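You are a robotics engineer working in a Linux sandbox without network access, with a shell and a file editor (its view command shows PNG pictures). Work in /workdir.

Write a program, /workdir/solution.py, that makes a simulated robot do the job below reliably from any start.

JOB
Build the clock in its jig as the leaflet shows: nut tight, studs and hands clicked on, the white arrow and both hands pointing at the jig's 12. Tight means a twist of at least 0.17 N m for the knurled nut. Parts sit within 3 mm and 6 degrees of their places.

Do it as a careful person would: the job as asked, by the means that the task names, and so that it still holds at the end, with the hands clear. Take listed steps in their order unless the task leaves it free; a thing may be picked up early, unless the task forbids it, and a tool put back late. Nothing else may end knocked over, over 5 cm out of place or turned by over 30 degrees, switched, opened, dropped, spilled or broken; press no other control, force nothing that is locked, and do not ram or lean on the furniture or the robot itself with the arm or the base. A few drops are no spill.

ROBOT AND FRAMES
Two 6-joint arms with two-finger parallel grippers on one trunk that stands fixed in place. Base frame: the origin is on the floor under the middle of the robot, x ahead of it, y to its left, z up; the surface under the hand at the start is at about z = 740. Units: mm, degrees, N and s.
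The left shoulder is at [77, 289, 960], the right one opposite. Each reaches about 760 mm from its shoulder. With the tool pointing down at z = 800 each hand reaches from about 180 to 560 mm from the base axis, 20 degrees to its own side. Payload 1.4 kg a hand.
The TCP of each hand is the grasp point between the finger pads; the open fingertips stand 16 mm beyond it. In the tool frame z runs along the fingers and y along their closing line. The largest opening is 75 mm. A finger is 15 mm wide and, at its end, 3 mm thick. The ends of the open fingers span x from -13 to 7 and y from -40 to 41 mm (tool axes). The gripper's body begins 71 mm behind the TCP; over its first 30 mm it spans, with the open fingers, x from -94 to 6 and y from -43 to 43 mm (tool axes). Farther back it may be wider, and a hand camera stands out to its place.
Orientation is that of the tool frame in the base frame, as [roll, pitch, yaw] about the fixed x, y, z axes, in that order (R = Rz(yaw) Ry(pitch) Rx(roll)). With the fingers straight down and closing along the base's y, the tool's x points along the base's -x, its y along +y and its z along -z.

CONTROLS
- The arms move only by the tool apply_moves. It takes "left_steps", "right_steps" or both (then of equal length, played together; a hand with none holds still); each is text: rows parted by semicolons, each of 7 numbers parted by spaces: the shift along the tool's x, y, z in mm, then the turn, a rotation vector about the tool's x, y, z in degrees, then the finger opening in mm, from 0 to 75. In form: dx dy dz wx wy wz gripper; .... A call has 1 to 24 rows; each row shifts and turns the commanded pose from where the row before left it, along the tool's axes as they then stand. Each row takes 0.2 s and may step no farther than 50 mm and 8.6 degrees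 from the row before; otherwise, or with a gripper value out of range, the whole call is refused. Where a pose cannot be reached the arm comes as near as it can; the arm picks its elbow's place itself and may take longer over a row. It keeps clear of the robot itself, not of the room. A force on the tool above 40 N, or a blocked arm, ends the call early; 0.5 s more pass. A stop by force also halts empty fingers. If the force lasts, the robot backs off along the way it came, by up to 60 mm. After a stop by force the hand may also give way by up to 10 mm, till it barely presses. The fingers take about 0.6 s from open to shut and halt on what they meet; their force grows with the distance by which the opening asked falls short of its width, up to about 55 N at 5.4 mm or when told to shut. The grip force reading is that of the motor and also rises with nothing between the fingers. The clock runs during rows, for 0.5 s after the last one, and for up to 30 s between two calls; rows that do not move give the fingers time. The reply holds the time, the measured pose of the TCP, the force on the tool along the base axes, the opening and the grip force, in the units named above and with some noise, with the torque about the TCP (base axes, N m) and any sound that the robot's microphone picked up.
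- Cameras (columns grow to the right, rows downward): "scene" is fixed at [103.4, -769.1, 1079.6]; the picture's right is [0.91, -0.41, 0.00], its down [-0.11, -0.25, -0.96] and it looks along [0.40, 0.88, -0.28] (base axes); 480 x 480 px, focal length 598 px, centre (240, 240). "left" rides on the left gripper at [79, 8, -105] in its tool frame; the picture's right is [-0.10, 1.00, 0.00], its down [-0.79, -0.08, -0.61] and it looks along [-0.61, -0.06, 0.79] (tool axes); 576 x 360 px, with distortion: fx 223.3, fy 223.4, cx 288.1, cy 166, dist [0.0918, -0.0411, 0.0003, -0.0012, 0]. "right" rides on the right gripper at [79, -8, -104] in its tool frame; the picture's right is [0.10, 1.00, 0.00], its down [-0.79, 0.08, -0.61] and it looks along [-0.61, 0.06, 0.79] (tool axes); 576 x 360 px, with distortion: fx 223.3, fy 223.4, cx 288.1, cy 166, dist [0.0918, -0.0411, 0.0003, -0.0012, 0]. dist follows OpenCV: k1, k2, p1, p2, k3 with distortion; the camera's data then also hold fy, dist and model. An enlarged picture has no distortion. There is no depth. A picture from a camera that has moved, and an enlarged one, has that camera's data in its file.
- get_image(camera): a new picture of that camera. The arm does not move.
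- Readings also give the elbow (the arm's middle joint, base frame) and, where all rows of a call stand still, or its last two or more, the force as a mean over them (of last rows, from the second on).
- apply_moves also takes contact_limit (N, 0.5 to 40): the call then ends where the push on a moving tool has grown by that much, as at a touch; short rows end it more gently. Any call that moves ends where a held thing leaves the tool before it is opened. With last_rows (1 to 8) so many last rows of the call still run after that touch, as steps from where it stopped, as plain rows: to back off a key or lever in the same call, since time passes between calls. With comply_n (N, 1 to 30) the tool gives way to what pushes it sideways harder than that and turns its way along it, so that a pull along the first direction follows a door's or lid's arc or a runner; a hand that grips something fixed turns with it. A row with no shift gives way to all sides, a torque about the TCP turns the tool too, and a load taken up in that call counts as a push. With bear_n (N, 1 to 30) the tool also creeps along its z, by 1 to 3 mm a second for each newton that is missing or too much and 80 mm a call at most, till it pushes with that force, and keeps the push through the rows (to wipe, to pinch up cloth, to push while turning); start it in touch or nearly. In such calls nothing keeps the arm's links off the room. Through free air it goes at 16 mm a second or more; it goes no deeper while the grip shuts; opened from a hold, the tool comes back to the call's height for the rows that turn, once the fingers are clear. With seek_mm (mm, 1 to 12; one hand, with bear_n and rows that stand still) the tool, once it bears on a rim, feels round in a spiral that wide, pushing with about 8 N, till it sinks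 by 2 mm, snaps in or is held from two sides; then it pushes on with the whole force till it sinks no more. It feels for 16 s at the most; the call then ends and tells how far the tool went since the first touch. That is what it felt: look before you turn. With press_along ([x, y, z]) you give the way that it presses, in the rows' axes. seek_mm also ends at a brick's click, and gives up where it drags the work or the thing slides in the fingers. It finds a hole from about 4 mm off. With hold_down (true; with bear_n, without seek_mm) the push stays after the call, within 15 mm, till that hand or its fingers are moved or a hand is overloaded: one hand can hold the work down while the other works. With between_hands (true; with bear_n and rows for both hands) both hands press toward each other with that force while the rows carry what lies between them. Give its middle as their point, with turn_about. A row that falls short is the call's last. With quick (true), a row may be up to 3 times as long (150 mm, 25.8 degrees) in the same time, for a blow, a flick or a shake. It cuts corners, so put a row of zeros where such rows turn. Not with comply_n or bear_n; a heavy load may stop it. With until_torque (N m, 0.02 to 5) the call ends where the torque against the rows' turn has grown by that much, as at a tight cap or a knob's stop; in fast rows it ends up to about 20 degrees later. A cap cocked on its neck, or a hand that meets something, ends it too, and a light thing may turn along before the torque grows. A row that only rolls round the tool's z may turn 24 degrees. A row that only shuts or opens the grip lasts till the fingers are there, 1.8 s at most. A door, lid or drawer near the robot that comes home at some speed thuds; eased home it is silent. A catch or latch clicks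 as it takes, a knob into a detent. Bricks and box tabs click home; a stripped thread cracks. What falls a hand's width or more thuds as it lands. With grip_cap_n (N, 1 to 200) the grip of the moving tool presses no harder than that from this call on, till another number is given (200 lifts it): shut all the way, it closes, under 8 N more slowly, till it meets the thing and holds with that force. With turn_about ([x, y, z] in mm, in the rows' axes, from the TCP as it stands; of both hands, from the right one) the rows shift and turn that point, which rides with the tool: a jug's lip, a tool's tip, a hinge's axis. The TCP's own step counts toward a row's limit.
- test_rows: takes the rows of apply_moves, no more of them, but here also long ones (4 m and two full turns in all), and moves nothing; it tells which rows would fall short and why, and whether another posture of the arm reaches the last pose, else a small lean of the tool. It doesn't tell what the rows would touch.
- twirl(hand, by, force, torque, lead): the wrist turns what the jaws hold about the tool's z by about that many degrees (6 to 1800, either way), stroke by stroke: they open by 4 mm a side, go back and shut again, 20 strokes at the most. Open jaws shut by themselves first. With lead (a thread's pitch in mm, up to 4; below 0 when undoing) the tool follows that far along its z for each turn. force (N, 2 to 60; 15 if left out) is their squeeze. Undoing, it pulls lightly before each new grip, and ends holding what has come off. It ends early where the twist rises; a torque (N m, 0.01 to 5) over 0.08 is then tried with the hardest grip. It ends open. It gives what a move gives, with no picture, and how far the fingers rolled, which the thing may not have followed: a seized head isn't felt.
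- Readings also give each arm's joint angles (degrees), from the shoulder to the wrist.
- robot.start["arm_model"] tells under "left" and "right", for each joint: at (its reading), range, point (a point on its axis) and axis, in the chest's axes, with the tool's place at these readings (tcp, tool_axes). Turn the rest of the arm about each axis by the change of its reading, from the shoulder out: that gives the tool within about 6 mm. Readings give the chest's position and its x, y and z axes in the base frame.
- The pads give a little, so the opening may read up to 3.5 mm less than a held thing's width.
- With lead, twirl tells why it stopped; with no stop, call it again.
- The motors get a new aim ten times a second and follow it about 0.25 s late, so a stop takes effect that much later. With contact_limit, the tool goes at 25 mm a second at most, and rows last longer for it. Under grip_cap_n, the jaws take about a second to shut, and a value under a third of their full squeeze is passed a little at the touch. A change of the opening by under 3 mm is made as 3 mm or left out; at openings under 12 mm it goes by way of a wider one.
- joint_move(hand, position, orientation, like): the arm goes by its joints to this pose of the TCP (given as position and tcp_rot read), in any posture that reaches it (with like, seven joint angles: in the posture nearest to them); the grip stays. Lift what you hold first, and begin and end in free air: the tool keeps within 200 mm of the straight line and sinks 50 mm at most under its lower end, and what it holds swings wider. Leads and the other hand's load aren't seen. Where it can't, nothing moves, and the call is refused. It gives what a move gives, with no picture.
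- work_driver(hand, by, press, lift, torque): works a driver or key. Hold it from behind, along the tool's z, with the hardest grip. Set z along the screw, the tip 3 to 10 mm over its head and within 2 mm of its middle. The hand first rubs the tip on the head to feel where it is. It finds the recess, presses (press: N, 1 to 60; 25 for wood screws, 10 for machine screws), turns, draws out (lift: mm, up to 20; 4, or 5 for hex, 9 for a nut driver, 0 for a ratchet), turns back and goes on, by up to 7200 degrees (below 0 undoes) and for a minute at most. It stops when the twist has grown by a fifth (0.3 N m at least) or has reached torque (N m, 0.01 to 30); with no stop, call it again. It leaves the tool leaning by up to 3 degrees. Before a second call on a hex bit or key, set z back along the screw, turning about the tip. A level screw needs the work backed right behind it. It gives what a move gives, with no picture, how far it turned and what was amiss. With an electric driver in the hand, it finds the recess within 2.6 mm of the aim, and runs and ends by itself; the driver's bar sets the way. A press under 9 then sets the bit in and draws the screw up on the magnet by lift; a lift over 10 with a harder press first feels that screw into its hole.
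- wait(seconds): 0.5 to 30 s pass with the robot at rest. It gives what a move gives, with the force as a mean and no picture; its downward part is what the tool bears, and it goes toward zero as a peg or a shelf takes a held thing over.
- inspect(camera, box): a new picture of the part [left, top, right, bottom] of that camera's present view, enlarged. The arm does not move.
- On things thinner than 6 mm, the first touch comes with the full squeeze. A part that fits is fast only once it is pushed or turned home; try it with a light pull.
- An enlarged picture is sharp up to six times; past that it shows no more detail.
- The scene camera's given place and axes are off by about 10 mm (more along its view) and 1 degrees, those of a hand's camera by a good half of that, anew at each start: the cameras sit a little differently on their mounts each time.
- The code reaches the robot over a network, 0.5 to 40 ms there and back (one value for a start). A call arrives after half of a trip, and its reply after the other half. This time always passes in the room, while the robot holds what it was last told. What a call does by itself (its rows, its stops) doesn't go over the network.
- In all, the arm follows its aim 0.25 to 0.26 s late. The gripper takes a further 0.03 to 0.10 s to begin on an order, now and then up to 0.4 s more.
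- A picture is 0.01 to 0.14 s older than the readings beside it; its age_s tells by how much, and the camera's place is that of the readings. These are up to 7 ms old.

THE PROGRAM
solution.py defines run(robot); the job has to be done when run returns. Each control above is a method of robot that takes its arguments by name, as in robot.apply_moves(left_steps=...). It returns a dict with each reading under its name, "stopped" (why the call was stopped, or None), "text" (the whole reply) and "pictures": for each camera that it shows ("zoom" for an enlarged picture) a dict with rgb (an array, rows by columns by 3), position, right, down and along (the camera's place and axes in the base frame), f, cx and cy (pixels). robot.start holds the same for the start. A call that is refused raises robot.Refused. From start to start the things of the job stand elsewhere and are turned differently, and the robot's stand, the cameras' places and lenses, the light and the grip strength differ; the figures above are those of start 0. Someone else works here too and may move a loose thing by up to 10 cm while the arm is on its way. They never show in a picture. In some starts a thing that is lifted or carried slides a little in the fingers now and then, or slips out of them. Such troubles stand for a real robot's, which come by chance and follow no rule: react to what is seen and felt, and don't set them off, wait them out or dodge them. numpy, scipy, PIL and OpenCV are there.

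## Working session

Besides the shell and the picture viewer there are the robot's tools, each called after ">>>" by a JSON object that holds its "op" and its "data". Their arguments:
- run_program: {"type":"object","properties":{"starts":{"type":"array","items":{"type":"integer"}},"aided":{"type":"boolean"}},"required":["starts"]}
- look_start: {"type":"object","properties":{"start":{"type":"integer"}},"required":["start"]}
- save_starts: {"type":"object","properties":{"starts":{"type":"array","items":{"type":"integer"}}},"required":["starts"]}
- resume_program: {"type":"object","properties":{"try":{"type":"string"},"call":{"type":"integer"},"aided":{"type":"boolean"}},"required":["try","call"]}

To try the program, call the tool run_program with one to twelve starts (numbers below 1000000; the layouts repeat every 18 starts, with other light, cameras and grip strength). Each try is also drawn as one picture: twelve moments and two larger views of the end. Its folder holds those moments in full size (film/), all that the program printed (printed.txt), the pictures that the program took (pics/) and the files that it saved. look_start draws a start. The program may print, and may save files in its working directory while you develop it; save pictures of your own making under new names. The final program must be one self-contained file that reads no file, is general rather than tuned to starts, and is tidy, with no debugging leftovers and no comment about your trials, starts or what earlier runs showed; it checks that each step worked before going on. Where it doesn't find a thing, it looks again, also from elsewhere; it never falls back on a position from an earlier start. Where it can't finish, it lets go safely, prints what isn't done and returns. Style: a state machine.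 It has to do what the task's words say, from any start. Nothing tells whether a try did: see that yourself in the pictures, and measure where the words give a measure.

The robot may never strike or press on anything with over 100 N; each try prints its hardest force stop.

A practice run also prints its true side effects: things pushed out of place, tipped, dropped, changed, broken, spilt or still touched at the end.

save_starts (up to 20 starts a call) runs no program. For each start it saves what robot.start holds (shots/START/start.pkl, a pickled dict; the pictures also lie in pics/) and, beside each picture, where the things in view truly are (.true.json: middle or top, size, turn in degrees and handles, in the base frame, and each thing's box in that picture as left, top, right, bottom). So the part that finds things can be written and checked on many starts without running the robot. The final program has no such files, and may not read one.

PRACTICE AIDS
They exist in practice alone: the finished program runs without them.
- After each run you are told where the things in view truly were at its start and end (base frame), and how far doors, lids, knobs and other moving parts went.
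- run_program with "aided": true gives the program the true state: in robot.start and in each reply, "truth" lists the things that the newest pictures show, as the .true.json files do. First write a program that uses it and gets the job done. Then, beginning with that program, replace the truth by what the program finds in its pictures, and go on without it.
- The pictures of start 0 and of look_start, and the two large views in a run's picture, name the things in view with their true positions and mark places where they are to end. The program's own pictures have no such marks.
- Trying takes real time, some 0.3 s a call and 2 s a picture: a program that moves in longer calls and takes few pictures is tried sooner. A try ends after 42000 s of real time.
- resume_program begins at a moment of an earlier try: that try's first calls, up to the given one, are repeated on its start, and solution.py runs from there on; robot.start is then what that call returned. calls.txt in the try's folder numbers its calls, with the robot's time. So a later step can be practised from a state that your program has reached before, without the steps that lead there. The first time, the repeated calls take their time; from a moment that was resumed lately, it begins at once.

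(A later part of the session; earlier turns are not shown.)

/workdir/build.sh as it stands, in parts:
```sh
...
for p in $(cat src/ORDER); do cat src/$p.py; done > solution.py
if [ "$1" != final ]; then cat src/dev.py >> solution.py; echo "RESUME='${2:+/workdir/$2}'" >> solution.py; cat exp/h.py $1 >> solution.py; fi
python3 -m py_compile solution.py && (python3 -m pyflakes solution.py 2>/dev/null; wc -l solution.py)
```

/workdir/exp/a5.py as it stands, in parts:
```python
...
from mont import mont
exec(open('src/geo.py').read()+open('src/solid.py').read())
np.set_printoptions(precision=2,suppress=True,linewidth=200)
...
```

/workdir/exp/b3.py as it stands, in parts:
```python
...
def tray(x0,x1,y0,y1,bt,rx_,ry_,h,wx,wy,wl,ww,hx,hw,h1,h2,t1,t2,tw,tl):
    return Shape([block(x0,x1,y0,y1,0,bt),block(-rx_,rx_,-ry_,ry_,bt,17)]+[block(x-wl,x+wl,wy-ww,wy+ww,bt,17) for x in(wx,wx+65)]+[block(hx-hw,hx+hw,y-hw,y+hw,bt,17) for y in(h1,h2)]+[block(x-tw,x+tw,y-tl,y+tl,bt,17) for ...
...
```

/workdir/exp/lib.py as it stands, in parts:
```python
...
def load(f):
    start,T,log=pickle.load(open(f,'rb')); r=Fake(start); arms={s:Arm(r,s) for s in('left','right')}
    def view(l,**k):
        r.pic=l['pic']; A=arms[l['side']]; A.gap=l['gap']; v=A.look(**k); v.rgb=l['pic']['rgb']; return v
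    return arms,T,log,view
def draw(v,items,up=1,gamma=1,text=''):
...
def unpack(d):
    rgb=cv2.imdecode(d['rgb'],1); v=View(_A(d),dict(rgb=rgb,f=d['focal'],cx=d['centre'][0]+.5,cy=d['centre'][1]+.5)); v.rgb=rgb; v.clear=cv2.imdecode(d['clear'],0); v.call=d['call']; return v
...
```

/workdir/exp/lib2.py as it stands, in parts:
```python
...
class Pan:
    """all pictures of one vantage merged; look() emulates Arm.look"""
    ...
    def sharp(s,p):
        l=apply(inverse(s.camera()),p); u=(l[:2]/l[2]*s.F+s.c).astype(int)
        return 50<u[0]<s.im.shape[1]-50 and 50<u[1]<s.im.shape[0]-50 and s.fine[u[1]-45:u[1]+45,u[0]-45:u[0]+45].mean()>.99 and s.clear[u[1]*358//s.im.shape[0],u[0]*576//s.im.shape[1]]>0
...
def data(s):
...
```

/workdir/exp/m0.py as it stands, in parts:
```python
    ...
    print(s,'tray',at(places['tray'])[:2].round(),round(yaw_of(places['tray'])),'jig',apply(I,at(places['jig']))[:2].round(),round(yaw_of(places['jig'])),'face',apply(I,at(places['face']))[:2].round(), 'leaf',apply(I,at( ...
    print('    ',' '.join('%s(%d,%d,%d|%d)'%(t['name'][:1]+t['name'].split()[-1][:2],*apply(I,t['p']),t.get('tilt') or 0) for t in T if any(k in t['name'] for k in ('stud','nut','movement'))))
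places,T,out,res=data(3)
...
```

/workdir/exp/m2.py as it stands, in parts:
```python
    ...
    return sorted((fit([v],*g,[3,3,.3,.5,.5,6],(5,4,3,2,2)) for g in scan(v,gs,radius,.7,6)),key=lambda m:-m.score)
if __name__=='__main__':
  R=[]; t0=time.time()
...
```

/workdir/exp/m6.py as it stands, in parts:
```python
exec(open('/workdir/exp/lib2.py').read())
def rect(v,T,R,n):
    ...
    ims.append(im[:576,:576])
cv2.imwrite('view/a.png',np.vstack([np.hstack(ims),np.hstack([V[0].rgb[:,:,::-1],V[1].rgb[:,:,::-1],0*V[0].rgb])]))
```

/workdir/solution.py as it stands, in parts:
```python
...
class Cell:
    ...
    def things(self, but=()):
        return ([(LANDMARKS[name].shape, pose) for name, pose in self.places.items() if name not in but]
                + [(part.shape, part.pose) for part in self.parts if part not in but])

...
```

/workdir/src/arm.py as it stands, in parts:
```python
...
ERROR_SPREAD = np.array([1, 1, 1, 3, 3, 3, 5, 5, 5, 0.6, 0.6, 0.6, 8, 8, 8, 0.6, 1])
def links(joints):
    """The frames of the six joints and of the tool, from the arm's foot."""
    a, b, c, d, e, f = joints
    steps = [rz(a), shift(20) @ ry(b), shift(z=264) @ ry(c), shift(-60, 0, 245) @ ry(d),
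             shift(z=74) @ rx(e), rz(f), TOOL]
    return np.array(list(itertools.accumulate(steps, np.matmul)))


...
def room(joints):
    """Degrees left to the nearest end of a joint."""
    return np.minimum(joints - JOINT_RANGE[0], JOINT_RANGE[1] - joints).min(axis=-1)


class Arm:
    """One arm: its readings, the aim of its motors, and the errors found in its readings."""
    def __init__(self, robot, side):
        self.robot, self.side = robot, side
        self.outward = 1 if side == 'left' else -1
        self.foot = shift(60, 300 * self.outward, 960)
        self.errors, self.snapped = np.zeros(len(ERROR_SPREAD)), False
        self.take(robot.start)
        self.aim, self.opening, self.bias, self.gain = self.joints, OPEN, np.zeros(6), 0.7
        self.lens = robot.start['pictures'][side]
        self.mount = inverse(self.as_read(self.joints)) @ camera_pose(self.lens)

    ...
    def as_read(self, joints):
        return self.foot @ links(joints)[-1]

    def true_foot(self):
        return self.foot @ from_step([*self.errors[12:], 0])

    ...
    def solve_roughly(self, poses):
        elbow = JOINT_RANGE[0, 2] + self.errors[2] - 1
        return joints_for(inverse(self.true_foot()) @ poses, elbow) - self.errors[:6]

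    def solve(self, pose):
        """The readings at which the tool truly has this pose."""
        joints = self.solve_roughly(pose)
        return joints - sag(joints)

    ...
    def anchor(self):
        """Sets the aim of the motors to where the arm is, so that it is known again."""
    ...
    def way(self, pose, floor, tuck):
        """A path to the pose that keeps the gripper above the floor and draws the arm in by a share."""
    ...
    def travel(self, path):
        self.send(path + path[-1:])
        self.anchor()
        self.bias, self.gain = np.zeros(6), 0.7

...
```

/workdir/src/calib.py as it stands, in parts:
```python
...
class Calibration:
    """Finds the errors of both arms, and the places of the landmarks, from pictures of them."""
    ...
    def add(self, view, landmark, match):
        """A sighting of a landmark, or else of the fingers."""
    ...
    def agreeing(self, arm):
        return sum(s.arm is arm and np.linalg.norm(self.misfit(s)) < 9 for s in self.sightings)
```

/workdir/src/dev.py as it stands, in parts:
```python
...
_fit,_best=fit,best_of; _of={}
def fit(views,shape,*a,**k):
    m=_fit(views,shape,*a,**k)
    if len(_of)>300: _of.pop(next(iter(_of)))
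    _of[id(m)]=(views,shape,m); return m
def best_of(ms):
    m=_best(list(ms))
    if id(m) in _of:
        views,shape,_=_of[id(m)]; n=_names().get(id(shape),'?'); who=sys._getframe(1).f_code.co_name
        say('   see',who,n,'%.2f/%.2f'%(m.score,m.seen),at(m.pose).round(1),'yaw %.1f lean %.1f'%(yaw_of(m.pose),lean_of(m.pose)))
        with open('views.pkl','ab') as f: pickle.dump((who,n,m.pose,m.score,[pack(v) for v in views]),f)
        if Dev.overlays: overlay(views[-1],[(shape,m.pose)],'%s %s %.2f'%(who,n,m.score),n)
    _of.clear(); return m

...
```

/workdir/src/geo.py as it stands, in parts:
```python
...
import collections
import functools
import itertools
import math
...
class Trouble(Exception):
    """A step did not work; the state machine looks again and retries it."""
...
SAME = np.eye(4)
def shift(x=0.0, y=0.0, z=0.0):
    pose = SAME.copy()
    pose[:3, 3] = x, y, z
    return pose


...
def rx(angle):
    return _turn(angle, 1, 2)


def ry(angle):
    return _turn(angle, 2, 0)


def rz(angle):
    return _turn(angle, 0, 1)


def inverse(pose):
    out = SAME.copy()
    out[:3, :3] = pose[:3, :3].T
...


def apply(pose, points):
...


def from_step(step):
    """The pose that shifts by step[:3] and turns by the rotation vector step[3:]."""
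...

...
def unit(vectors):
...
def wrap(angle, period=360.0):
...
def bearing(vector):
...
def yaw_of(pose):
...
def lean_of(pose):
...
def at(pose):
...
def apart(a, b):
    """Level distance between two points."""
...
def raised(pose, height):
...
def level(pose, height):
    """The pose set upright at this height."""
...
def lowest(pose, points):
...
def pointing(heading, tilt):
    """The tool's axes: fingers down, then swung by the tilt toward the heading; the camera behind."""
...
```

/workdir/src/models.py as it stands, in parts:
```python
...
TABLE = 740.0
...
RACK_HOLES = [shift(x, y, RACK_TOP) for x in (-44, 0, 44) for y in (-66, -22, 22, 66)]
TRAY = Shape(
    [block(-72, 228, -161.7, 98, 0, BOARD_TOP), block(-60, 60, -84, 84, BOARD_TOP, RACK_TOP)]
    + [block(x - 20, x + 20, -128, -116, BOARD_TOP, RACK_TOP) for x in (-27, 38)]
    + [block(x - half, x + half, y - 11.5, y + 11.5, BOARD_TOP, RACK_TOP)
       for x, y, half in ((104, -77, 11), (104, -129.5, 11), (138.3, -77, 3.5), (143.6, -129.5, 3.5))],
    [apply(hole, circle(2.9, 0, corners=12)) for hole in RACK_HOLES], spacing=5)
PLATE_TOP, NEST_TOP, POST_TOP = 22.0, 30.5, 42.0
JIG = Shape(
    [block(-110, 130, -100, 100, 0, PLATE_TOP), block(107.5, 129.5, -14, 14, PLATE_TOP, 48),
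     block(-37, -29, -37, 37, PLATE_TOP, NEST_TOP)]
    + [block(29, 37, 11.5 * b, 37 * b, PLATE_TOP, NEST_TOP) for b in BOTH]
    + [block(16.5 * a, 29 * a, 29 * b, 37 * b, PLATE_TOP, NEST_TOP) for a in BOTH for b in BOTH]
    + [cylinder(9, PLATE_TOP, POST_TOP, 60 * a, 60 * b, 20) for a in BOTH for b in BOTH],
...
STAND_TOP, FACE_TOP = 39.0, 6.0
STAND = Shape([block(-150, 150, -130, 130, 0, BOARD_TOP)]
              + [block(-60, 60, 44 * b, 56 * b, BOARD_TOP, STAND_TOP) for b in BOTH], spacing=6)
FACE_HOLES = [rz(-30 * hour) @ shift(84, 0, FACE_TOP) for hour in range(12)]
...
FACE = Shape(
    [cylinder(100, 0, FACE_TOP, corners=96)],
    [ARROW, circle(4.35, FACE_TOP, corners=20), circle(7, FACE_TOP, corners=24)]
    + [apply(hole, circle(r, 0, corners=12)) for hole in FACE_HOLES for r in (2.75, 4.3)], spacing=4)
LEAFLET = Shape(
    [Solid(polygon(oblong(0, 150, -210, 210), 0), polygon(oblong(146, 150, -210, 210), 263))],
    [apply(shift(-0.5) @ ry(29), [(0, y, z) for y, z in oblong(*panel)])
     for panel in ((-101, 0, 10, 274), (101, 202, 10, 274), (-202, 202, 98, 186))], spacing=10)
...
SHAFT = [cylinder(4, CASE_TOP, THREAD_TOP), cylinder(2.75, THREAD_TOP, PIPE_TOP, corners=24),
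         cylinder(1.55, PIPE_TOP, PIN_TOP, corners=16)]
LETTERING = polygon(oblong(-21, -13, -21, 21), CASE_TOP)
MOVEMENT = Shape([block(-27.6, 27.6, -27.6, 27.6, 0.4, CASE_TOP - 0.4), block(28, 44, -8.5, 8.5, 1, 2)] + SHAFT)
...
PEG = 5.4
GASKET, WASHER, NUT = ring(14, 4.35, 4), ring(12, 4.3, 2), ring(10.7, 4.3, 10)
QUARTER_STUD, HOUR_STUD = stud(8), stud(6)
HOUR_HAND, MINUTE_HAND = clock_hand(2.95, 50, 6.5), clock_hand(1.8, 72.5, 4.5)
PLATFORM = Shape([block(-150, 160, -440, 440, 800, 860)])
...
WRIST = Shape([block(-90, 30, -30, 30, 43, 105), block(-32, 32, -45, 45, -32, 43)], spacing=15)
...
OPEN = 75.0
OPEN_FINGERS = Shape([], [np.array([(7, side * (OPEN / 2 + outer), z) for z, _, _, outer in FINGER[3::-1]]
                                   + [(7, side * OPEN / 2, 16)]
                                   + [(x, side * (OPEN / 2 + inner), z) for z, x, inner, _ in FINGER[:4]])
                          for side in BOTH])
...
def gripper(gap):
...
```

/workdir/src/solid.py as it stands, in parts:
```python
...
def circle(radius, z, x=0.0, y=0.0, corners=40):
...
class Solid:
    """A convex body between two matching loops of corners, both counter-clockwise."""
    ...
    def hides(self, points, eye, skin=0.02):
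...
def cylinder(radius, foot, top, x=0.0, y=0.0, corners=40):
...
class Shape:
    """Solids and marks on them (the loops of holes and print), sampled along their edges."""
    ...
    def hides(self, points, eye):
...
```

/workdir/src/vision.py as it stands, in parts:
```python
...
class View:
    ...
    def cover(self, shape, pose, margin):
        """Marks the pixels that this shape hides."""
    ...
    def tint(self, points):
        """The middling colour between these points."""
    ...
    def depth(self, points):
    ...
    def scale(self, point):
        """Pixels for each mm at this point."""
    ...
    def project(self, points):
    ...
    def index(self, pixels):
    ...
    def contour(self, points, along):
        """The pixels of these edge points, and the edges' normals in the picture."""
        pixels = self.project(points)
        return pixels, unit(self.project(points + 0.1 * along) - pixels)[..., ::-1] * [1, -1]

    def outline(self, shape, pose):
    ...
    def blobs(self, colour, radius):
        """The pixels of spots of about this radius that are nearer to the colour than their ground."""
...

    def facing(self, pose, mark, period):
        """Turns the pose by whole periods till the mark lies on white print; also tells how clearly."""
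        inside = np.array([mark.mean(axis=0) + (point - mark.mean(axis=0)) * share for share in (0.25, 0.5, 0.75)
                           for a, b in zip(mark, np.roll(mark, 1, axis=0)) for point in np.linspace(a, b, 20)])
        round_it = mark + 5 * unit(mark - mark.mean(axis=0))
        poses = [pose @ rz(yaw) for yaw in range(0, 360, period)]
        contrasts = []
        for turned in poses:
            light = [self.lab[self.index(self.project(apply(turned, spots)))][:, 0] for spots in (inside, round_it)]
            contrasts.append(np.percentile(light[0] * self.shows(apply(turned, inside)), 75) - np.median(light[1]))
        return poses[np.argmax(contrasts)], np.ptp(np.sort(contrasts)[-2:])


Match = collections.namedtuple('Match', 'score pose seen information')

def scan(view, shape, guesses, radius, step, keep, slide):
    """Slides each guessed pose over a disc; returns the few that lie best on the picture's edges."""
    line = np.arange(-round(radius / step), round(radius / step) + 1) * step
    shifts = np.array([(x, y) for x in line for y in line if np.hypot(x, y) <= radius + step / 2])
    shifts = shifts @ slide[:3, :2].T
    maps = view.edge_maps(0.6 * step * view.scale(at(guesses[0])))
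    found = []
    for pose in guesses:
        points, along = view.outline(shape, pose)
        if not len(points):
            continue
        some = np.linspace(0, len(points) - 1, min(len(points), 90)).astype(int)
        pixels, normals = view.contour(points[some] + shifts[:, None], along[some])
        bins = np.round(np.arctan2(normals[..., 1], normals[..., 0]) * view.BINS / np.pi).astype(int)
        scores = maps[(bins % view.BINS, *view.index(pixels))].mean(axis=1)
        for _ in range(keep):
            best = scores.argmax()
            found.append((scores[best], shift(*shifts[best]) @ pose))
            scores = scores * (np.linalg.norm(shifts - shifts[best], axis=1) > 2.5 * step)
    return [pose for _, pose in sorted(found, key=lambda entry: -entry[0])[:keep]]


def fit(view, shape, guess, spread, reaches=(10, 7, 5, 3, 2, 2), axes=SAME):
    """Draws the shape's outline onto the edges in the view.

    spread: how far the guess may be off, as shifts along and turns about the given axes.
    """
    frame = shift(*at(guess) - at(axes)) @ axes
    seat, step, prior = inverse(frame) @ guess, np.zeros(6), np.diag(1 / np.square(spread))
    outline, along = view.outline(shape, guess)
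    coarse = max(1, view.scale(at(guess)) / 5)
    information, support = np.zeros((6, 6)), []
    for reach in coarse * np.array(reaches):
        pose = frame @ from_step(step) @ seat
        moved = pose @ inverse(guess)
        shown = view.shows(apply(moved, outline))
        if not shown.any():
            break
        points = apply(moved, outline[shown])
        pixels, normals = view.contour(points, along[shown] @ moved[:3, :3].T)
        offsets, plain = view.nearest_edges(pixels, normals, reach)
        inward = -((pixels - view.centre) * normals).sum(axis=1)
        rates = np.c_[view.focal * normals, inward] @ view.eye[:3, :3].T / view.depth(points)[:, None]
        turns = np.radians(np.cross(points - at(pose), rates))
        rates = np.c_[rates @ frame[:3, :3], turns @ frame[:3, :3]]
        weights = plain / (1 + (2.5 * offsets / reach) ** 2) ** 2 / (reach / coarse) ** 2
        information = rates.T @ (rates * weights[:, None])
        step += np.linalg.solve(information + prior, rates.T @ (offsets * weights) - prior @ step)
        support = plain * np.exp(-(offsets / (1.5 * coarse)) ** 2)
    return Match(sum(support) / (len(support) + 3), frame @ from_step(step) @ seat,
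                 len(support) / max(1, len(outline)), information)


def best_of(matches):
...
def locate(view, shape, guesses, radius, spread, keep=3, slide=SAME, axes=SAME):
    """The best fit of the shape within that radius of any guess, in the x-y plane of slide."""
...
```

```bash
cd /workdir; cat > src/cell.py <<'E'


# ---------------------------------------------------------------- the table and what stands on it

CARRY = TABLE + 105         # above everything that stands on the table

Landmark = collections.namedtuple('Landmark', 'shape height yaws')
LANDMARKS = {
    'tray': Landmark(TRAY, 0, range(-28, 29, 4)),
    'jig': Landmark(JIG, 0, range(0, 360, 6)),
    'face': Landmark(FACE, STAND_TOP, range(0, 30, 5)),
    'stand': Landmark(STAND, 0, range(-90, 90, 4)),
    'leaflet': Landmark(LEAFLET, 0, range(-24, 25, 3)),
}


class Thing:
    """Something on the table, where it was last seen, and what is mounted on it."""

    def __init__(self, name, shape, pose):
        self.name, self.shape, self.pose, self.mounted = name, shape, pose, []

    def move(self, pose):
        for thing in self.mounted:
            thing.move(pose @ inverse(self.pose) @ thing.pose)
        self.pose = pose

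    def distance(self, points):
        return self.shape.distance(apply(inverse(self.pose), points))


class Cell:
    """Both arms and the things between which they move."""

    def __init__(self, robot):
        self.left, self.right = self.arms = [Arm(robot, side) for side in ('left', 'right')]
        self.calibration = Calibration(self.arms)
        self.things = []
        self.tray = self.jig = self.face = self.stand = self.leaflet = None

    def support(self, points):
        """The height of the top on which a loose part would lie at each point."""
        heights = np.full(len(points), TABLE)
        for thing in (self.tray, self.jig, self.face, self.stand):
            local = apply(inverse(thing.pose), points)
            for solid in thing.shape.solids:
                local[:, 2] = top = solid.upper[0, 2]
                heights = np.maximum(heights, (solid.distance(local) < 0.01) * (thing.pose[2, 3] + top))
        return heights

    def clearance(self, shape, pose, but=()):
        """The least distance between this shape and anything else."""
        points = apply(pose, shape.cloud)
        least = points[:, 2].min() - TABLE
        for thing in self.things:
            near = np.linalg.norm(points - apply(thing.pose, thing.shape.middle), axis=1) < thing.shape.radius + 30
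            if near.any() and thing not in but:
                inside = shape.distance(apply(inverse(pose) @ thing.pose, thing.shape.cloud)).min()
                least = min(least, min(inside, thing.distance(points[near]).min()) - 15 * (thing is self.leaflet))
        return least

    def clear(self, arm, joints, gap, margin, but=()):
        """Whether the arm at these joints has that much room round the gripper."""
        hand = gripper(round(gap))
        own = np.vstack([apply(arm.as_read(joints), hand.cloud), apply(arm.foot @ links(joints)[3], WRIST.cloud)])
        return (PLATFORM.distance(own).min() > 9
                and self.clearance(hand, arm.pose(joints), [*but, arm.load]) >= margin
                and self.clearance(WRIST, arm.true_foot() @ links(joints + arm.errors[:6])[3]) >= 12)

    def free(self, arm, pose, gap, margin, but=()):
        joints = arm.solve(pose)
        return room(joints) >= 0 and self.clear(arm, joints, gap, margin, but)

    def take_to(self, arm, pose, floor=CARRY):
        for tuck in (0, 0.3, 0.6, 1):
            path = arm.way(pose, floor, tuck)
            if all(self.clear(arm, joints, arm.gap, 8) for joints in path[1:-2]):
                break
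        arm.travel(path)

    def park(self, arm):
        rest = shift(230, 470 * arm.outward, 990) @ pointing(45 * arm.outward, 0)
        if np.linalg.norm(at(arm.pose()) - at(rest)) > 60:
            self.take_to(arm, rest, CARRY + 20)

    def go(self, arm, pose, floor=CARRY):
        """Takes this arm to the pose, once the other one is out of its way."""
        self.park(self.right if arm is self.left else self.left)
        self.take_to(arm, pose, floor)

    def viewpoint(self, arm, point, distance, turn=0, tilt=0, roll=0):
        """A pose in which the camera faces the point, as nearly as it can from the given side."""
        straight = bearing(point - at(arm.foot))
        changes = itertools.product(range(-120, 121, 15), range(-30, 51, 5), range(0, 241, 40))
        for more_turn, more_tilt, farther in sorted(changes, key=lambda c: abs(c[0]) / 2 + abs(c[1]) + c[2] / 4):
            axes = pointing(straight + turn + more_turn, tilt + more_tilt) @ rx(roll)
            pose = shift(*point) @ axes @ shift(*(np.array([0.4, 0, -0.92]) * (distance + farther) - at(arm.mount)))
            if pose[2, 3] > CARRY and room(arm.solve_roughly(pose)) > 0 and self.free(arm, pose, OPEN, 20):
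                return pose
        raise Trouble(f'the {arm.side} camera has no view of {np.round(point)}')

    def face_toward(self, arm, point, *side):
        arm.opening = OPEN
        self.go(arm, self.viewpoint(arm, point, *side))

    def look(self, arm, shape, pose, margin, but=None):
        """A picture of this shape's place that knows which other things stand in front of it."""
        view = arm.look(apply(pose, shape.middle), 2 * (shape.radius + margin))
        for thing in self.things:
            local = inverse(thing.pose)
            points, eye = apply(local @ pose, shape.cloud), apply(local, at(view.eye))
            view.screens += [(solid, thing.pose) for solid in thing.shape.solids
                             if thing is not but and solid.hides(points, eye, 0.6).any()]
        return view

    def refit(self, arm, thing, radius=8, yaws=(0,)):
        """Where a big thing stands as this arm sees it now, which cancels what is left of its errors."""
        view = self.look(arm, thing.shape, thing.pose, radius - 0.1 * thing.shape.radius, thing)
        match = locate(view, thing.shape, [thing.pose @ rz(yaw) for yaw in yaws], radius, [4, 4, 3, 1, 1, 2], 2)
        if match.score < 0.42 or match.seen < 0.2:
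            raise Trouble(f'the {thing.name} is not where it was')
        thing.move(level(match.pose, thing.pose[2, 3]))
        return match.pose


# ---------------------------------------------------------------- survey

def sight_fingers(cell, arm):
    """Finds how the camera sits on its mount from a picture of the open fingers."""
    arm.opening = OPEN
    for x, y in ((330, 330), (380, 150), (300, 430)):
        cell.go(arm, shift(x, y * arm.outward, CARRY + 50) @ pointing(0, 0))
        view = arm.look(apply(arm.pose(), [7, 0, 0]), 85, masked=False)
        guesses = [shift(*view.eye[:3, 2] * depth) @ view.tool for depth in range(-21, 22, 3)]
        match = locate(view, OPEN_FINGERS, guesses, 20, ERROR_SPREAD[6:12], slide=view.eye)
        if match.score > 0.62:
            return cell.calibration.add(view, None, match)
    raise Trouble(f'the {arm.side} camera does not make out its fingers')


def discover(cell, arm, name, near, but=None):
    """Looks over the table, from one place after another, till the landmark shows."""
    shape, height, yaws = LANDMARKS[name]
    spread = [20, 20, 3, 0.5, 0.5, 5] if shape in (LEAFLET, STAND) else [20, 20, 15, 4, 4, 5]
    for x, y, turn in ((0, 0, 0), (-60, -130, 20), (-60, 130, -20), (90, 0, 50), (0, -300, 0), (0, 300, 0)):
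        spot = shift(near[0] + x, near[1] + y, TABLE + height)
        cell.face_toward(arm, at(spot), 430, turn, 20 * (shape is LEAFLET))
        view = cell.look(arm, shape, spot, 1000, but)
        match = locate(view, shape, [spot @ rz(yaw) for yaw in yaws], 200, spread, 10)
        view = cell.look(arm, shape, match.pose, 10, but)
        match = best_of(fit(view, shape, match.pose @ rz(yaw), spread, (12, 10, 8, 6, 4, 3, 2, 2))
                        for yaw in range(0, 360, 90 if shape is JIG else 360))
        if match.score > (0.45 if shape is LEAFLET else 0.55) and match.seen > 0.6:
            return view, match
    raise Trouble(f'the {name} is nowhere to be seen')


def add_landmark(cell, arm, name, near):
    view, match = discover(cell, arm, name, near)
    thing = Thing(name, LANDMARKS[name].shape, level(match.pose, TABLE + LANDMARKS[name].height))
    cell.things.append(thing)
    if thing.shape not in (LEAFLET, STAND):
        cell.calibration.add(view, thing, match)
    return thing


def sight(cell, arm, thing, *sides):
    """More pictures of a landmark, to calibrate the arm by; each side is distance, turn, tilt and roll."""
    for side in sides:
        middle = apply(thing.pose, thing.shape.middle / 2)
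        cell.face_toward(arm, middle, *side)
        view = arm.look(middle, 250)
        match = locate(view, thing.shape, [thing.pose @ rz(yaw) for yaw in (0, -4, -2, 2, 4)], 45, [10, 10, 10, 3, 3, 3])
        match = fit(view, thing.shape, match.pose, [10, 10, 10, 3, 3, 3])
        if match.score > 0.55 and match.seen > 0.5:
            cell.calibration.add(view, thing, match)


def survey(cell):
    """Finds the landmarks, working outward from the jig, and calibrates both arms on them."""
    left, right = cell.arms
    cell.things, cell.calibration = [], Calibration(cell.arms)
    for arm in cell.arms:
        arm.anchor()
    sight_fingers(cell, left)
    cell.jig = add_landmark(cell, left, 'jig', at(left.foot) + [440, -110, 0])
    sight(cell, left, cell.jig, (330, 40, 10))
    cell.face = add_landmark(cell, left, 'face', at(cell.jig.pose) + [-40, 320, 0])
    cell.leaflet = add_landmark(cell, left, 'leaflet', at(cell.jig.pose) + [200, 0, 0])
    sight(cell, left, cell.face, (230, 80, 0, 10), (280, -30, -15, -10), (220, -70, 25))
    cell.stand = add_landmark(cell, left, 'stand', at(cell.face.pose))
    sight(cell, left, cell.jig, (230, -90, 5, 10), (220, -20, 30, -10), (300, 10, -15), (230, 90, 15))
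    cell.tray = add_landmark(cell, left, 'tray', at(cell.jig.pose) + [-100, -280, 0])
    sight(cell, left, cell.tray, (240, 60, 10), (240, -50, 20))
    sight_fingers(cell, right)
    view, match = discover(cell, right, 'tray', at(cell.tray.pose), cell.tray)
    cell.calibration.add(view, cell.tray, match)
    sight(cell, right, cell.tray, (300, 50, 10), (230, 100, 5, 10), (260, 20, -20, -10), (220, -30, 25), (230, -95, 10))
    sight(cell, right, cell.jig, (260, -40, 20), (260, 40, 20))
    for arm in cell.arms:
        if cell.calibration.agreeing(arm) < 6:
            raise Trouble(f'the pictures of the {arm.side} camera do not agree')
E
sed -i 's/        self.errors, self.snapped = np.zeros(len(ERROR_SPREAD)), False/        self.errors, self.load, self.snapped = np.zeros(len(ERROR_SPREAD)), None, False/' src/arm.py
cat > src/parts.py <<'E'


# ---------------------------------------------------------------- loose parts

@dataclasses.dataclass(eq=False)
class Kind:
    name: str
    shape: Shape
    colour: tuple           # in Lab
    width: float            # between the fingers
    low: float              # height of the fingertips above its underside
    squeeze: float
    entry: float            # how far above its seat it first meets the hole or the shaft
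    count: int = 1
    leans: tuple = (0,)     # the ways in which it can lie
    pointed: bool = False   # it has a 12 of its own
    snaps: bool = False

    @property
    def body(self):
        return self.shape.solids[0].corners

    def stances(self, step=15):
        """Its poses on a flat top, with the middle of its body over the origin."""
        poses = [rz(yaw) @ ry(lean) @ shift(*-self.body.mean(axis=0)) for lean in self.leans
                 for yaw in range(0, 360, step if self.pointed or lean % 180 else 360)]
        return [raised(pose, -lowest(pose, self.shape.corners)) for pose in poses]

    def has_colour(self, tint, leeway=1.0):
        return apart(tint[1:], self.colour[1:]) < leeway * (15 + 0.2 * np.hypot(*self.colour[1:]))


WHITE, BRASS = (100, 0, 2), (80, 0, 54)
MOVEMENTS = Kind('movement', MOVEMENT, (15, 0, -2), 8, 23, 50, NEST_TOP - PLATE_TOP, pointed=True)
GASKETS = Kind('gasket', GASKET, (50, 0, -8), 26.5, -3, 15, 40)
WASHERS = Kind('washer', WASHER, BRASS, 24, -3.5, 20, 30)
NUTS = Kind('nut', NUT, WHITE, 21.5, 2.5, 40, 22, leans=(0, 90))
QUARTER_STUDS = Kind('quarter stud', QUARTER_STUD, BRASS, 16, 2.5, 40, PEG, 4, (0, 40, 90, 180), snaps=True)
HOUR_STUDS = Kind('hour stud', HOUR_STUD, WHITE, 12, 2.5, 40, PEG, 8, (0, 50, 90, 180), snaps=True)
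HOUR_HANDS = Kind('hour hand', HOUR_HAND, (68, 36, 48), 15, 3, 40, 17, pointed=True, snaps=True)
MINUTE_HANDS = Kind('minute hand', MINUTE_HAND, (92, -22, 68), 15, 3, 40, 8, pointed=True, snaps=True)
STUDS = (QUARTER_STUDS, HOUR_STUDS)
KINDS = (MOVEMENTS, HOUR_HANDS, MINUTE_HANDS, GASKETS, WASHERS, NUTS, *STUDS)


class Part(Thing):
    def __init__(self, kind, match):
        super().__init__(kind.name, kind.shape, match.pose)
        self.kind, self.score, self.seated = kind, match.score, False

    def middle(self):
        return apply(self.pose, self.kind.body.mean(axis=0))


class Finder:
    """Finds the loose parts, and tells how each one lies."""

    def __init__(self, cell):
        self.cell = cell
        self.sides = itertools.cycle([(0, -10), (50, 5), (-50, 5)])

    def parts(self, kind):
        return [thing for thing in self.cell.things if thing.shape is kind.shape]

    def guesses(self, kind, spot):
        cell = self.cell
        poses = [shift(*spot[:2], cell.support([spot])[0]) @ stance for stance in kind.stances()]
        holes = [cell.tray.pose @ hole for hole in RACK_HOLES] + [cell.face.pose @ hole for hole in FACE_HOLES]
        for hole in holes:
            if kind in STUDS and apart(at(hole), spot) < 9:
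                poses[0] = shift(*spot[:2], hole[2, 3])
        return poses

    def recognise(self, arm, kind, spot, radius, part=None):
        """The best fit of a part of this kind near the spot, if it is good enough."""
        guesses = [part.pose] * bool(part) + self.guesses(kind, spot)
        view = self.cell.look(arm, kind.shape, guesses[0], radius + 8 + 30 * (kind.pointed and not part), part)
        spread = [4, 4, 5, 8, 8, 6] if kind is MOVEMENTS else [4, 4, 1, 0.3, 0.3, 6]
        starts = scan(view, kind.shape, guesses, radius, max(0.8, kind.shape.radius / 30), 8, SAME) + guesses[:1]
        starts += scan(view, kind.shape, guesses[:1], radius, 0.8, 1, SAME)
        matches = [fit(view, kind.shape, start, spread) for start in starts]
        match = best_of(match._replace(score=match.score - 0.1 * (25 < lean_of(match.pose) < 65)) for match in matches)
        if kind is MOVEMENTS:
            pose = fit(view, kind.shape, match.pose, spread, (20, 15, 10, 7, 5, 3)).pose
            match = fit(view, kind.shape, view.facing(pose, LETTERING, 90, Shape(SHAFT))[0], spread)
        if match.score > 0.45 and match.seen > 0.5 and kind.has_colour(view.tint(apply(match.pose, kind.body))):
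            return match
        return None

    def vacant(self, point, margin, but=None):
        return all(thing.distance([point])[0] > (margin if isinstance(thing, Part) else -1)
                   for thing in self.cell.things if thing is not but)

    def confirm(self, arm, part):
        """Looks where the part was last seen; forgets it if it is not there."""
        match = self.recognise(arm, part.kind, part.middle(), 12, part)
        if match:
            part.pose = match.pose
        if not match or not self.vacant(part.middle(), -4, part):
            self.cell.things.remove(part)
        return part in self.cell.things

    def comb(self, arm, point, kinds):
        """Takes a closer look at each spot round the point that has the colour of a missing part."""
        view = arm.look(point, 250)
        view.cover(LEAFLET, self.cell.leaflet.pose, 8)
        for kind in kinds:
            size, height = np.ptp(kind.body[:, 0]) / 2, kind.body[:, 2].mean() + 2
            for pixel in view.blobs(kind.colour, (size + 2) * view.scale(point))[:20]:
                ray = np.array([view.ground(pixel, TABLE + height + rise) for rise in range(50, -1, -1)])
                spot = ray[np.argmax(self.cell.support(ray) > ray[:, 2] - height - 0.5)]
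                if (len(self.parts(kind)) < kind.count + 2 * (kind in STUDS) and self.vacant(spot, 4)
                        and spot[0] > 130 and kind.has_colour(view.tint(spot + circle(0.7 * size, 0)), 1.15)):
                    match = self.recognise(arm, kind, spot, 5 + 0.7 * size)
                    if match and self.vacant(Part(kind, match).middle(), 3):
                        self.cell.things.append(Part(kind, match))

    def search(self, kinds, near, enough, most=30):
        """Combs the table patch by patch, outward from the given point, till there are enough parts."""
        cell, (turn, tilt) = self.cell, next(self.sides)
        patches = [apply(cell.tray.pose, [x, y, 0]) for x in (-45, 160) for y in range(-180, 800, 200)]
        patches += [apply(cell.tray.pose, [310, y, 0]) for y in (-180, 20)]
        patches = [[*near[:2], TABLE]] + [patch for patch in patches if apart(patch, near) > 50]
        for point in np.array(sorted(patches, key=lambda patch: apart(patch, near))[:most]):
            if not enough():
                arm = cell.left if point[1] > 20 else cell.right
                cell.face_toward(arm, point, 330, turn - bearing(point - at(arm.foot)) / 2, tilt)
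                self.comb(arm, point, kinds)
E
python3 - <<'E'
def sub(f,a,b):
    s=open(f).read(); assert a in s,(f,a); open(f,'w').write(s.replace(a,b,1))
sub('src/geo.py','import functools\n','import dataclasses\nimport enum\nimport functools\nimport heapq\n')
s=open('src/vision.py').read(); a=s.index('    def facing'); b=s.index('\n\nMatch =')
s=s[:a]+'''    def facing(self, pose, mark, period, screen=None):
        """Turns the pose by whole periods till the mark lies on white print; also tells how clearly."""
        middle = mark.mean(axis=0)
        edge = np.vstack(np.linspace(mark, np.roll(mark, 1, axis=0), 20)) - middle
        inside = middle + np.vstack([share * edge for share in (0.25, 0.5, 0.75)])
        poses, contrasts = [pose @ rz(yaw) for yaw in range(0, 360, period)], []
        for turned in poses:
            light, ground = (self.lab[self.index(self.project(apply(turned, spots)))][:, 0]
                             for spots in (inside, middle + edge + 4 * unit(edge)))
            shows = self.shows(apply(turned, inside))
            if screen:
                shows &= ~screen.hides(inside, apply(inverse(turned), at(self.eye)))
            contrasts.append(np.percentile(light[shows], 75) - np.median(ground) if shows.mean() > 0.3 else 0)
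        return poses[np.argmax(contrasts)], np.ptp(np.sort(contrasts)[-2:])
'''+s[b:]
open('src/vision.py','w').write(s)
sub('src/dev.py','''def fit(views,shape,*a,**k):
    m=_fit(views,shape,*a,**k)''','''def fit(view,shape,*a,**k):
    m=_fit(view,shape,*a,**k); views=[view]''')
s=open('src/dev.py').read().replace('id(m)','id(m.pose)').replace("who=sys._getframe(1).f_code.co_name","who=sys._getframe(1).f_code.co_name\n        if who=='locate': who=sys._getframe(2).f_code.co_name")
open('src/dev.py','w').write(s)
E
echo "geo solid models vision arm calib cell parts" > src/ORDER
cat > exp/m7.py <<'E'
exec(open('/workdir/exp/lib2.py').read())
def mkcell(places):
    c=Cell.__new__(Cell); c.things=[]; places=dict(places,stand=level(places['face'],TABLE)@rz(-yaw_of(places['face'])))
    for n,p in places.items(): t=Thing(n,LANDMARKS[n].shape,p); setattr(c,n,t); c.things.append(t)
    return c
if __name__=='__main__':
  rows=[]; ALL={}
  for s in range(12):
    places,T,out,res=data(s); c=mkcell(places); F=Finder(c); t0=time.time(); n=[0]; ims=[]
    rec=F.recognise; last=[]
    look=c.look
    def lk(*a): v=look(*a); last[:]=[v]; return v
    c.look=lk
    def r2(arm,kind,spot,*a):
        n[0]+=1; m=rec(arm,kind,spot,*a)
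        if m and F.vacant(Part(kind,m).middle(),3):
            v=last[0]; p=apply(m.pose,kind.shape.middle); h=int(v.scale(p)*kind.shape.radius*1.3); im=cv2.getRectSubPix(draw(v,[(kind.shape,m.pose)]),(2*h,2*h),tuple(map(float,v.project(p))))
            im=cv2.resize(im,(88,88),interpolation=cv2.INTER_AREA); cv2.putText(im,'%.2f %d'%(m.score,lean_of(m.pose)),(2,12),0,.42,(0,0,255),1); ims.append((KINDS.index(kind),im))
        return m
    F.recognise=r2
    for p,ds in out:
        pan=Pan(ds); pl=pan.look; pan.look=lambda q,w: unpack(ds[1]) if w==250 else pl(q,w)
        F.comb(pan,p,KINDS)
    P=[t for t in c.things if isinstance(t,Part)]; ALL[s]=(places,[(KINDS.index(p.kind),p.pose,p.score) for p in P])
    print(s,[len(F.parts(k)) for k in KINDS],'zooms',n,'%.0fs'%(time.time()-t0),end=' ')
    for t in T:
        if 'jig' in t['name'] or 'face' in t['name']: continue
        q=[p for p in P if p.name in t['name'] and apart(p.middle(),t['p'])<14]
        if not q: print('MISS',t['name'],t['p'].round(),end=' ')
        elif abs(lean_of(q[0].pose)-(t.get('tilt') or 0))>8: print('LEAN',t['name'],t.get('tilt'),round(lean_of(q[0].pose)),end=' ')
        elif 'movement' in t['name']: print('yaw',round(wrap(yaw_of(q[0].pose)-t['yaw']-90)),end=' ')
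    print()
    ims=[i for k,i in sorted(ims,key=lambda x:x[0])]; rows.append(np.hstack((ims+[np.zeros((88,88,3),np.uint8)]*21)[:21]))
  cv2.imwrite('view/a.png',np.vstack(rows)); pickle.dump(ALL,open('exp/found.pkl','wb'))
E
python3 exp/m7.py
```

```text
Traceback (most recent call last):
  File "/workdir/exp/m7.py", line 23, in <module>
    F.comb(pan,p,KINDS)
    ~~~~~~^^^^^^^^^^^^^
  File "/workdir/src/parts.py", line 114, in comb
    match = self.recognise(arm, kind, spot, 5 + 0.7 * size)
  File "/workdir/exp/m7.py", line 15, in r2
    n[0]+=1; m=rec(arm,kind,spot,*a)
               ~~~^^^^^^^^^^^^^^^^^^
  File "/workdir/src/parts.py", line 76, in recognise
    guesses = [part.pose] * bool(part) + self.guesses(kind, spot)
               ^^^^^^^^^
AttributeError: 'NoneType' object has no attribute 'pose'
```

```bash
cd /workdir; sed -i 's/guesses = \[part.pose\] \* bool(part) + self/guesses = ([part.pose] if part else []) + self/' src/parts.py; python3 exp/m7.py
```

```text
0 [1, 1, 1, 1, 1, 1, 4, 9] zooms [116] 44s yaw 1 MISS knurled nut [ 584. -168.  754.] LEAN hour stud 180 0 
1 [1, 1, 1, 1, 1, 1, 4, 9] zooms [144] 58s yaw -1 
2 [1, 1, 1, 1, 1, 1, 4, 9] zooms [116] 43s yaw 0 MISS knurled nut [ 619. -135.  754.] 
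3 [1, 0, 1, 1, 1, 1, 4, 8] zooms [141] 56s yaw 2 MISS knurled nut [ 560. -231.  754.] 
4 [1, 1, 1, 1, 1, 1, 4, 8] zooms [115] 45s yaw 0 MISS knurled nut [ 467. -127.  754.] 
5 [1, 1, 1, 1, 1, 1, 4, 8] zooms [133] 50s yaw 0 MISS knurled nut [ 610. -120.  754.] LEAN quarter stud 0 180 
6 [0, 1, 1, 1, 1, 1, 4, 9] zooms [129] 54s MISS clock movement [ 597. -335.  768.] MISS knurled nut [ 517. -128.  754.] MISS hour stud [ 422. -114.  759.] 
7 [1, 1, 0, 1, 1, 1, 5, 7] zooms [131] 50s MISS clock movement [614. -34. 777.] MISS knurled nut [ 596. -106.  754.] MISS hour stud [ 452. -106.  759.] 
8 [1, 1, 1, 1, 1, 1, 4, 6] zooms [169] 61s yaw 0 MISS knurled nut [513. -47. 754.] MISS hour stud [369. -44. 759.] LEAN quarter stud 0 180 LEAN hour stud 180 0 MISS hour stud [210.  43. 746.] 
9 [1, 1, 1, 1, 1, 1, 3, 8] zooms [117] 41s MISS clock movement [669. -11. 774.] MISS knurled nut [580. -61. 754.] MISS quarter stud [318. -91. 748.] MISS quarter stud [515. -29. 757.] 
10 [1, 1, 1, 1, 1, 1, 6, 10] zooms [91] 35s yaw -2 MISS knurled nut [ 594. -107.  754.] MISS hour stud [402.  69. 746.] LEAN quarter stud 0 40 MISS quarter stud [477. -75. 757.] 
11 [1, 0, 1, 1, 1, 1, 6, 9] zooms [127] 41s yaw 0 MISS knurled nut [ 407. -141.  754.] MISS quarter stud [ 186. -250.  748.] 
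```

View /workdir/view/a.png

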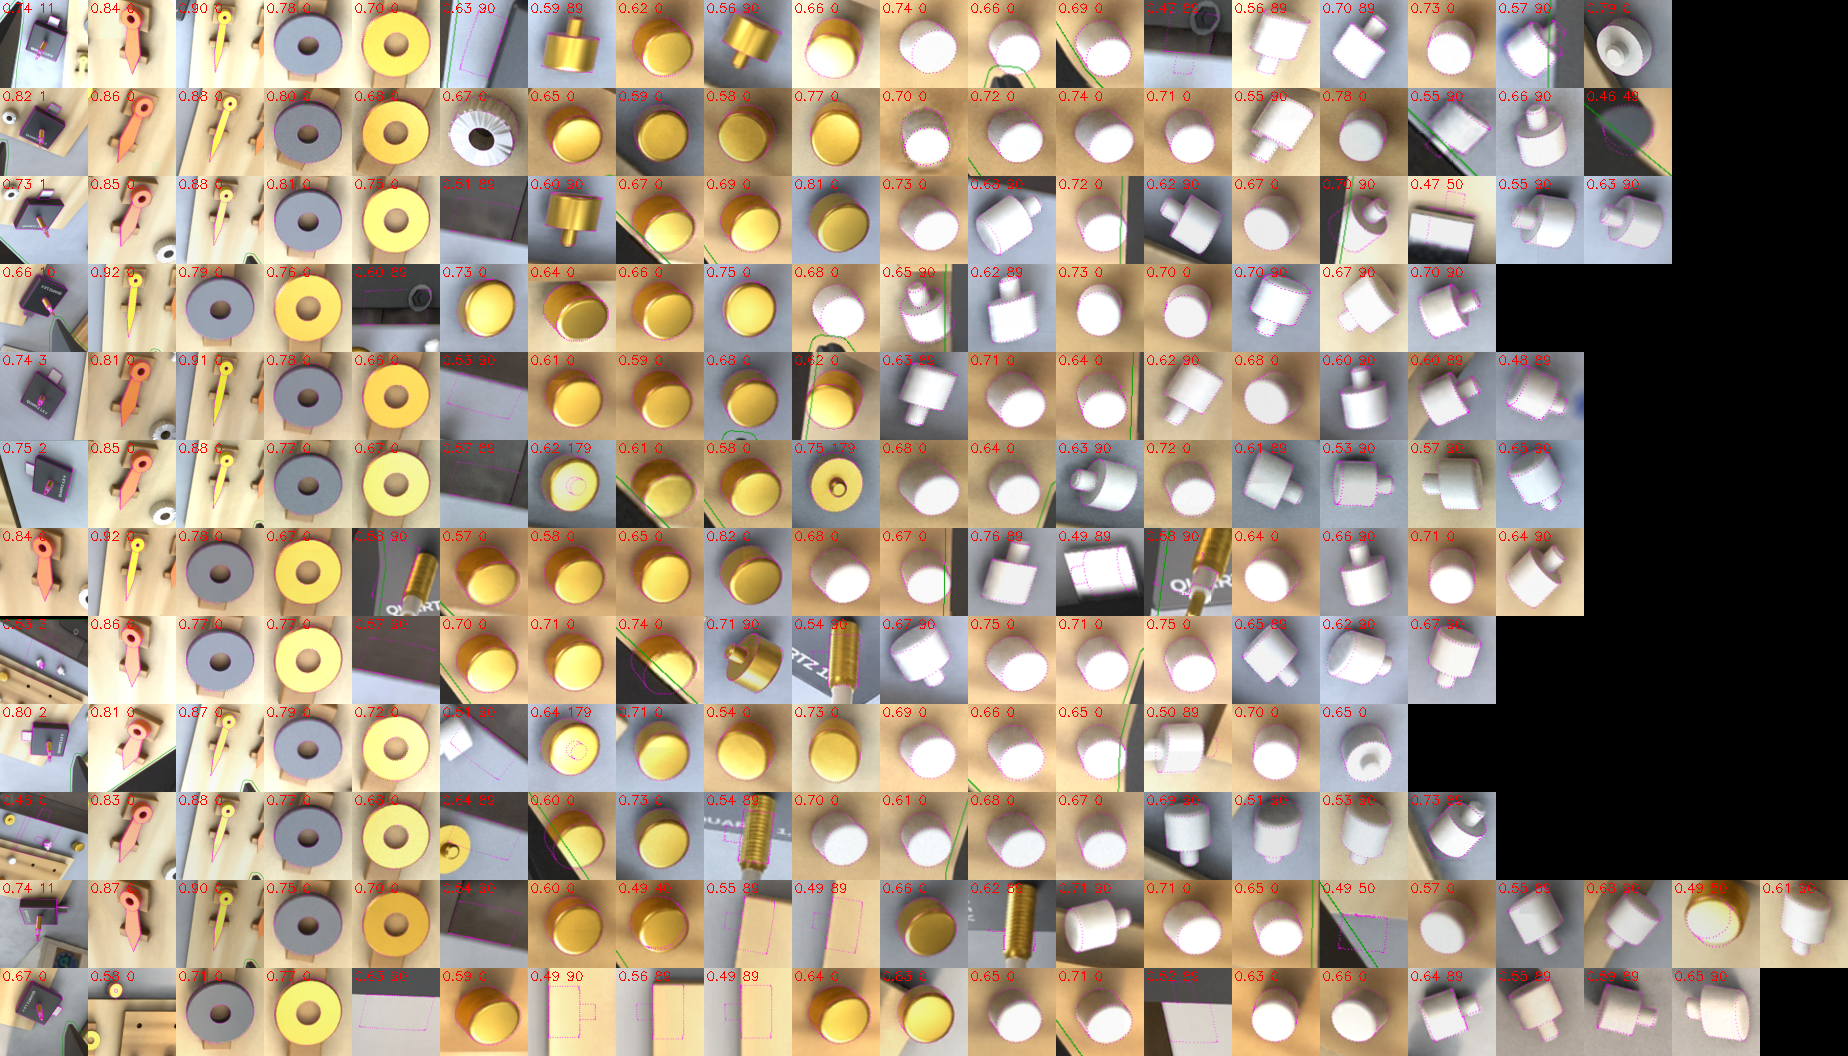

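```bash
cd /workdir; python3 - <<'E'
def sub(f,a,b):
    s=open(f).read(); assert a in s,(f,a); open(f,'w').write(s.replace(a,b,1))
sub('src/vision.py',"Match = collections.namedtuple('Match', 'score pose seen information')",
"""# score: how much of the outline lies on edges; weakest: the same for its worst sides; evidence: the
# length of outline that speaks for the pose, less that against it; seen: how much is in the picture.
Match = collections.namedtuple('Match', 'pose score weakest evidence seen information')""")
sub('src/vision.py',"""    information, support = np.zeros((6, 6)), []
""","")
sub('src/vision.py',"""        if not shown.any():
            break
        points = apply(moved, outline[shown])
        pixels, normals = view.contour(points, along[shown] @ moved[:3, :3].T)
""","""        if not shown.any():
            return Match(pose, 0, 0, 0, 0, np.zeros((6, 6)))
        points = apply(moved, outline[shown])
        pixels, normals, lengths = view.contour(points, along[shown] @ moved[:3, :3].T)
""")
sub('src/vision.py',"""        support = plain * np.exp(-(offsets / (1.5 * coarse)) ** 2)
    return Match(sum(support) / (len(support) + 3), frame @ from_step(step) @ seat,
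                 len(support) / max(1, len(outline)), information)
""","""    lengths = lengths / view.scale(at(guess))
    support = lengths * plain * np.exp(-(offsets / (1.5 * coarse)) ** 2)
    sides = (bearing((pixels - pixels.mean(axis=0)).T) % 360 // 45).astype(int) % 8
    shares = (np.bincount(sides, support, 8) + 0.25) / (np.bincount(sides, lengths, 8) + 0.5)
    return Match(frame @ from_step(step) @ seat, support.sum() / (lengths.sum() + 3), np.sort(shares)[:3].mean(),
                 support.sum() - 0.3 * lengths.sum(), shown.mean(), information)
""")
sub('src/vision.py','''"""The pixels of these edge points, and the edges' normals in the picture."""
        pixels = self.project(points)
        return pixels, unit(self.project(points + 0.1 * along) - pixels)[..., ::-1] * [1, -1]''','''"""The pixels of these edge points, the edges' normals in the picture, and their pixels for each mm."""
        pixels = self.project(points)
        runs = self.project(points + along) - pixels
        lengths = np.hypot(runs[..., 0], runs[..., 1]) + 1e-9
        return pixels, runs[..., ::-1] * [1, -1] / lengths[..., None], lengths''')
sub('src/vision.py',"min(len(points), 90))","min(len(points), 45 + round(shape.radius / 3)))")
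sub('src/vision.py',"pixels, normals = view.contour(points[some]","pixels, normals, _ = view.contour(points[some]")
E
cat > exp/m8.py <<'E'
exec(open('/workdir/exp/m7.py').read().split("if __name__")[0])
ALL=pickle.load(open('exp/found.pkl','rb')); D=[]
for s in range(0,12):
    places,T,out,res=data(s); c=mkcell(places)
    for p,ds in out[::2]:
        pan=Pan(ds)
        for k,pose,sc in ALL[s][1]:
            k=KINDS[k]; t=[t for t in T if k.name==t['name'] and apart(t['p'],at(pose))<9 and abs((t.get('tilt') or 0)-lean_of(pose))<9]
            if t and k in STUDS and pan.sharp(at(pose)):
                v=c.look(pan,k.shape,pose,12); m=locate(v,k.shape,[pose],6,[4,4,.01,.1,.1,5])
                cx,cy=v.project(at(pose)).astype(int).clip(80,v.size-80); v.lab=v.lab[cy-80:cy+80,cx-80:cx+80].copy(); v.clear=v.clear[cy-80:cy+80,cx-80:cx+80].copy(); v.centre=v.centre-[cx-80,cy-80]; v.size=np.array([160,160]); del v.rgb,v.arm
                D.append((k,v,m.pose))
print(len(D))
for k,r0 in ((QUARTER_STUDS,8),(HOUR_STUDS,6)):
  for dr,dt,top in ((0,0,9.4),(-.15,0,9.6),(0,.3,9.7),(0,.5,9.7),(0,.5,10),(0,.75,10),(-.1,.3,9.8),(0,None,9.4)):
    peg=cylinder(2.4,.4-PEG,0,corners=20)
    sh=Shape([Solid(circle(r0+dr,0),circle(r0+dr-(dt or 0),top),True),peg],[circle(r0-1,10)]*(dt is None),spacing=.8)
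    if dt is None: sh.samples[np.abs(sh.samples[:,2]-top)<.01,12]=1
    print(k.name,dr,dt,top,end=': ')
    for lean in (0,90):
        X=[]
        for kk,v,p in D:
            if kk is k and abs(lean_of(p)-lean)<9:
                m=fit(v,sh,p,[30,30,30,.1,.1,5],(5,4,3,2,2)); X.append((m.score,m.weakest,100*(v.depth(at(m.pose))/v.depth(at(p))-1)))
        print(len(X),np.mean(X,axis=0),np.std(X,axis=0)[2].round(2),end=' | ')
    print()
E
python3 exp/m8.py
```

```text
153
quarter stud 0 0 9.4: 54 [0.74 0.65 1.74] 0.57 | 11 [0.71 0.59 1.29] 0.91 | 
quarter stud -0.15 0 9.6: 54 [0.74 0.65 0.54] 0.6 | 11 [0.66 0.51 0.45] 0.68 | 
quarter stud 0 0.3 9.7: 54 [0.72 0.61 1.11] 0.57 | 11 [0.69 0.54 0.31] 1.16 | 
quarter stud 0 0.5 9.7: 54 [0.74 0.65 0.3 ] 0.67 | 11 [ 0.7   0.56 -0.29] 1.04 | 
quarter stud 0 0.5 10: 54 [0.74 0.64 0.72] 0.73 | 11 [0.66 0.48 0.26] 0.76 | 
quarter stud 0 0.75 10: 54 [ 0.75  0.66 -0.07] 0.76 | 11 [0.63 0.44 0.62] 0.87 | 
quarter stud -0.1 0.3 9.8: 54 [0.73 0.65 0.12] 0.53 | 11 [ 0.7   0.55 -0.43] 1.23 | 
quarter stud 0 None 9.4: 54 [0.78 0.68 1.54] 0.64 | 11 [0.71 0.58 1.47] 0.74 | 
hour stud 0 0 9.4: 37 [0.73 0.6  1.49] 0.48 | 48 [ 0.68  0.57 -0.4 ] 0.73 | 
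hour stud -0.15 0 9.6: 37 [ 0.73  0.62 -0.05] 0.51 | 48 [ 0.64  0.51 -0.86] 1.12 | 
hour stud 0 0.3 9.7: 37 [ 0.71  0.6  -0.39] 0.67 | 48 [ 0.64  0.51 -0.11] 0.95 | 
hour stud 0 0.5 9.7: 37 [ 0.65  0.53 -1.53] 0.77 | 48 [ 0.62  0.48 -0.2 ] 0.9 | 
hour stud 0 0.5 10: 37 [ 0.62  0.49 -0.98] 0.96 | 48 [0.58 0.42 0.67] 1.6 | 
hour stud 0 0.75 10: 37 [ 0.52  0.37 -1.75] 0.89 | 48 [0.58 0.4  1.07] 1.2 | 
hour stud -0.1 0.3 9.8: 37 [ 0.69  0.58 -1.39] 0.79 | 48 [ 0.6   0.44 -0.06] 1.36 | 
hour stud 0 None 9.4: 37 [0.47 0.4  0.97] 0.47 | 48 [0.68 0.59 0.23] 0.63 | 
```

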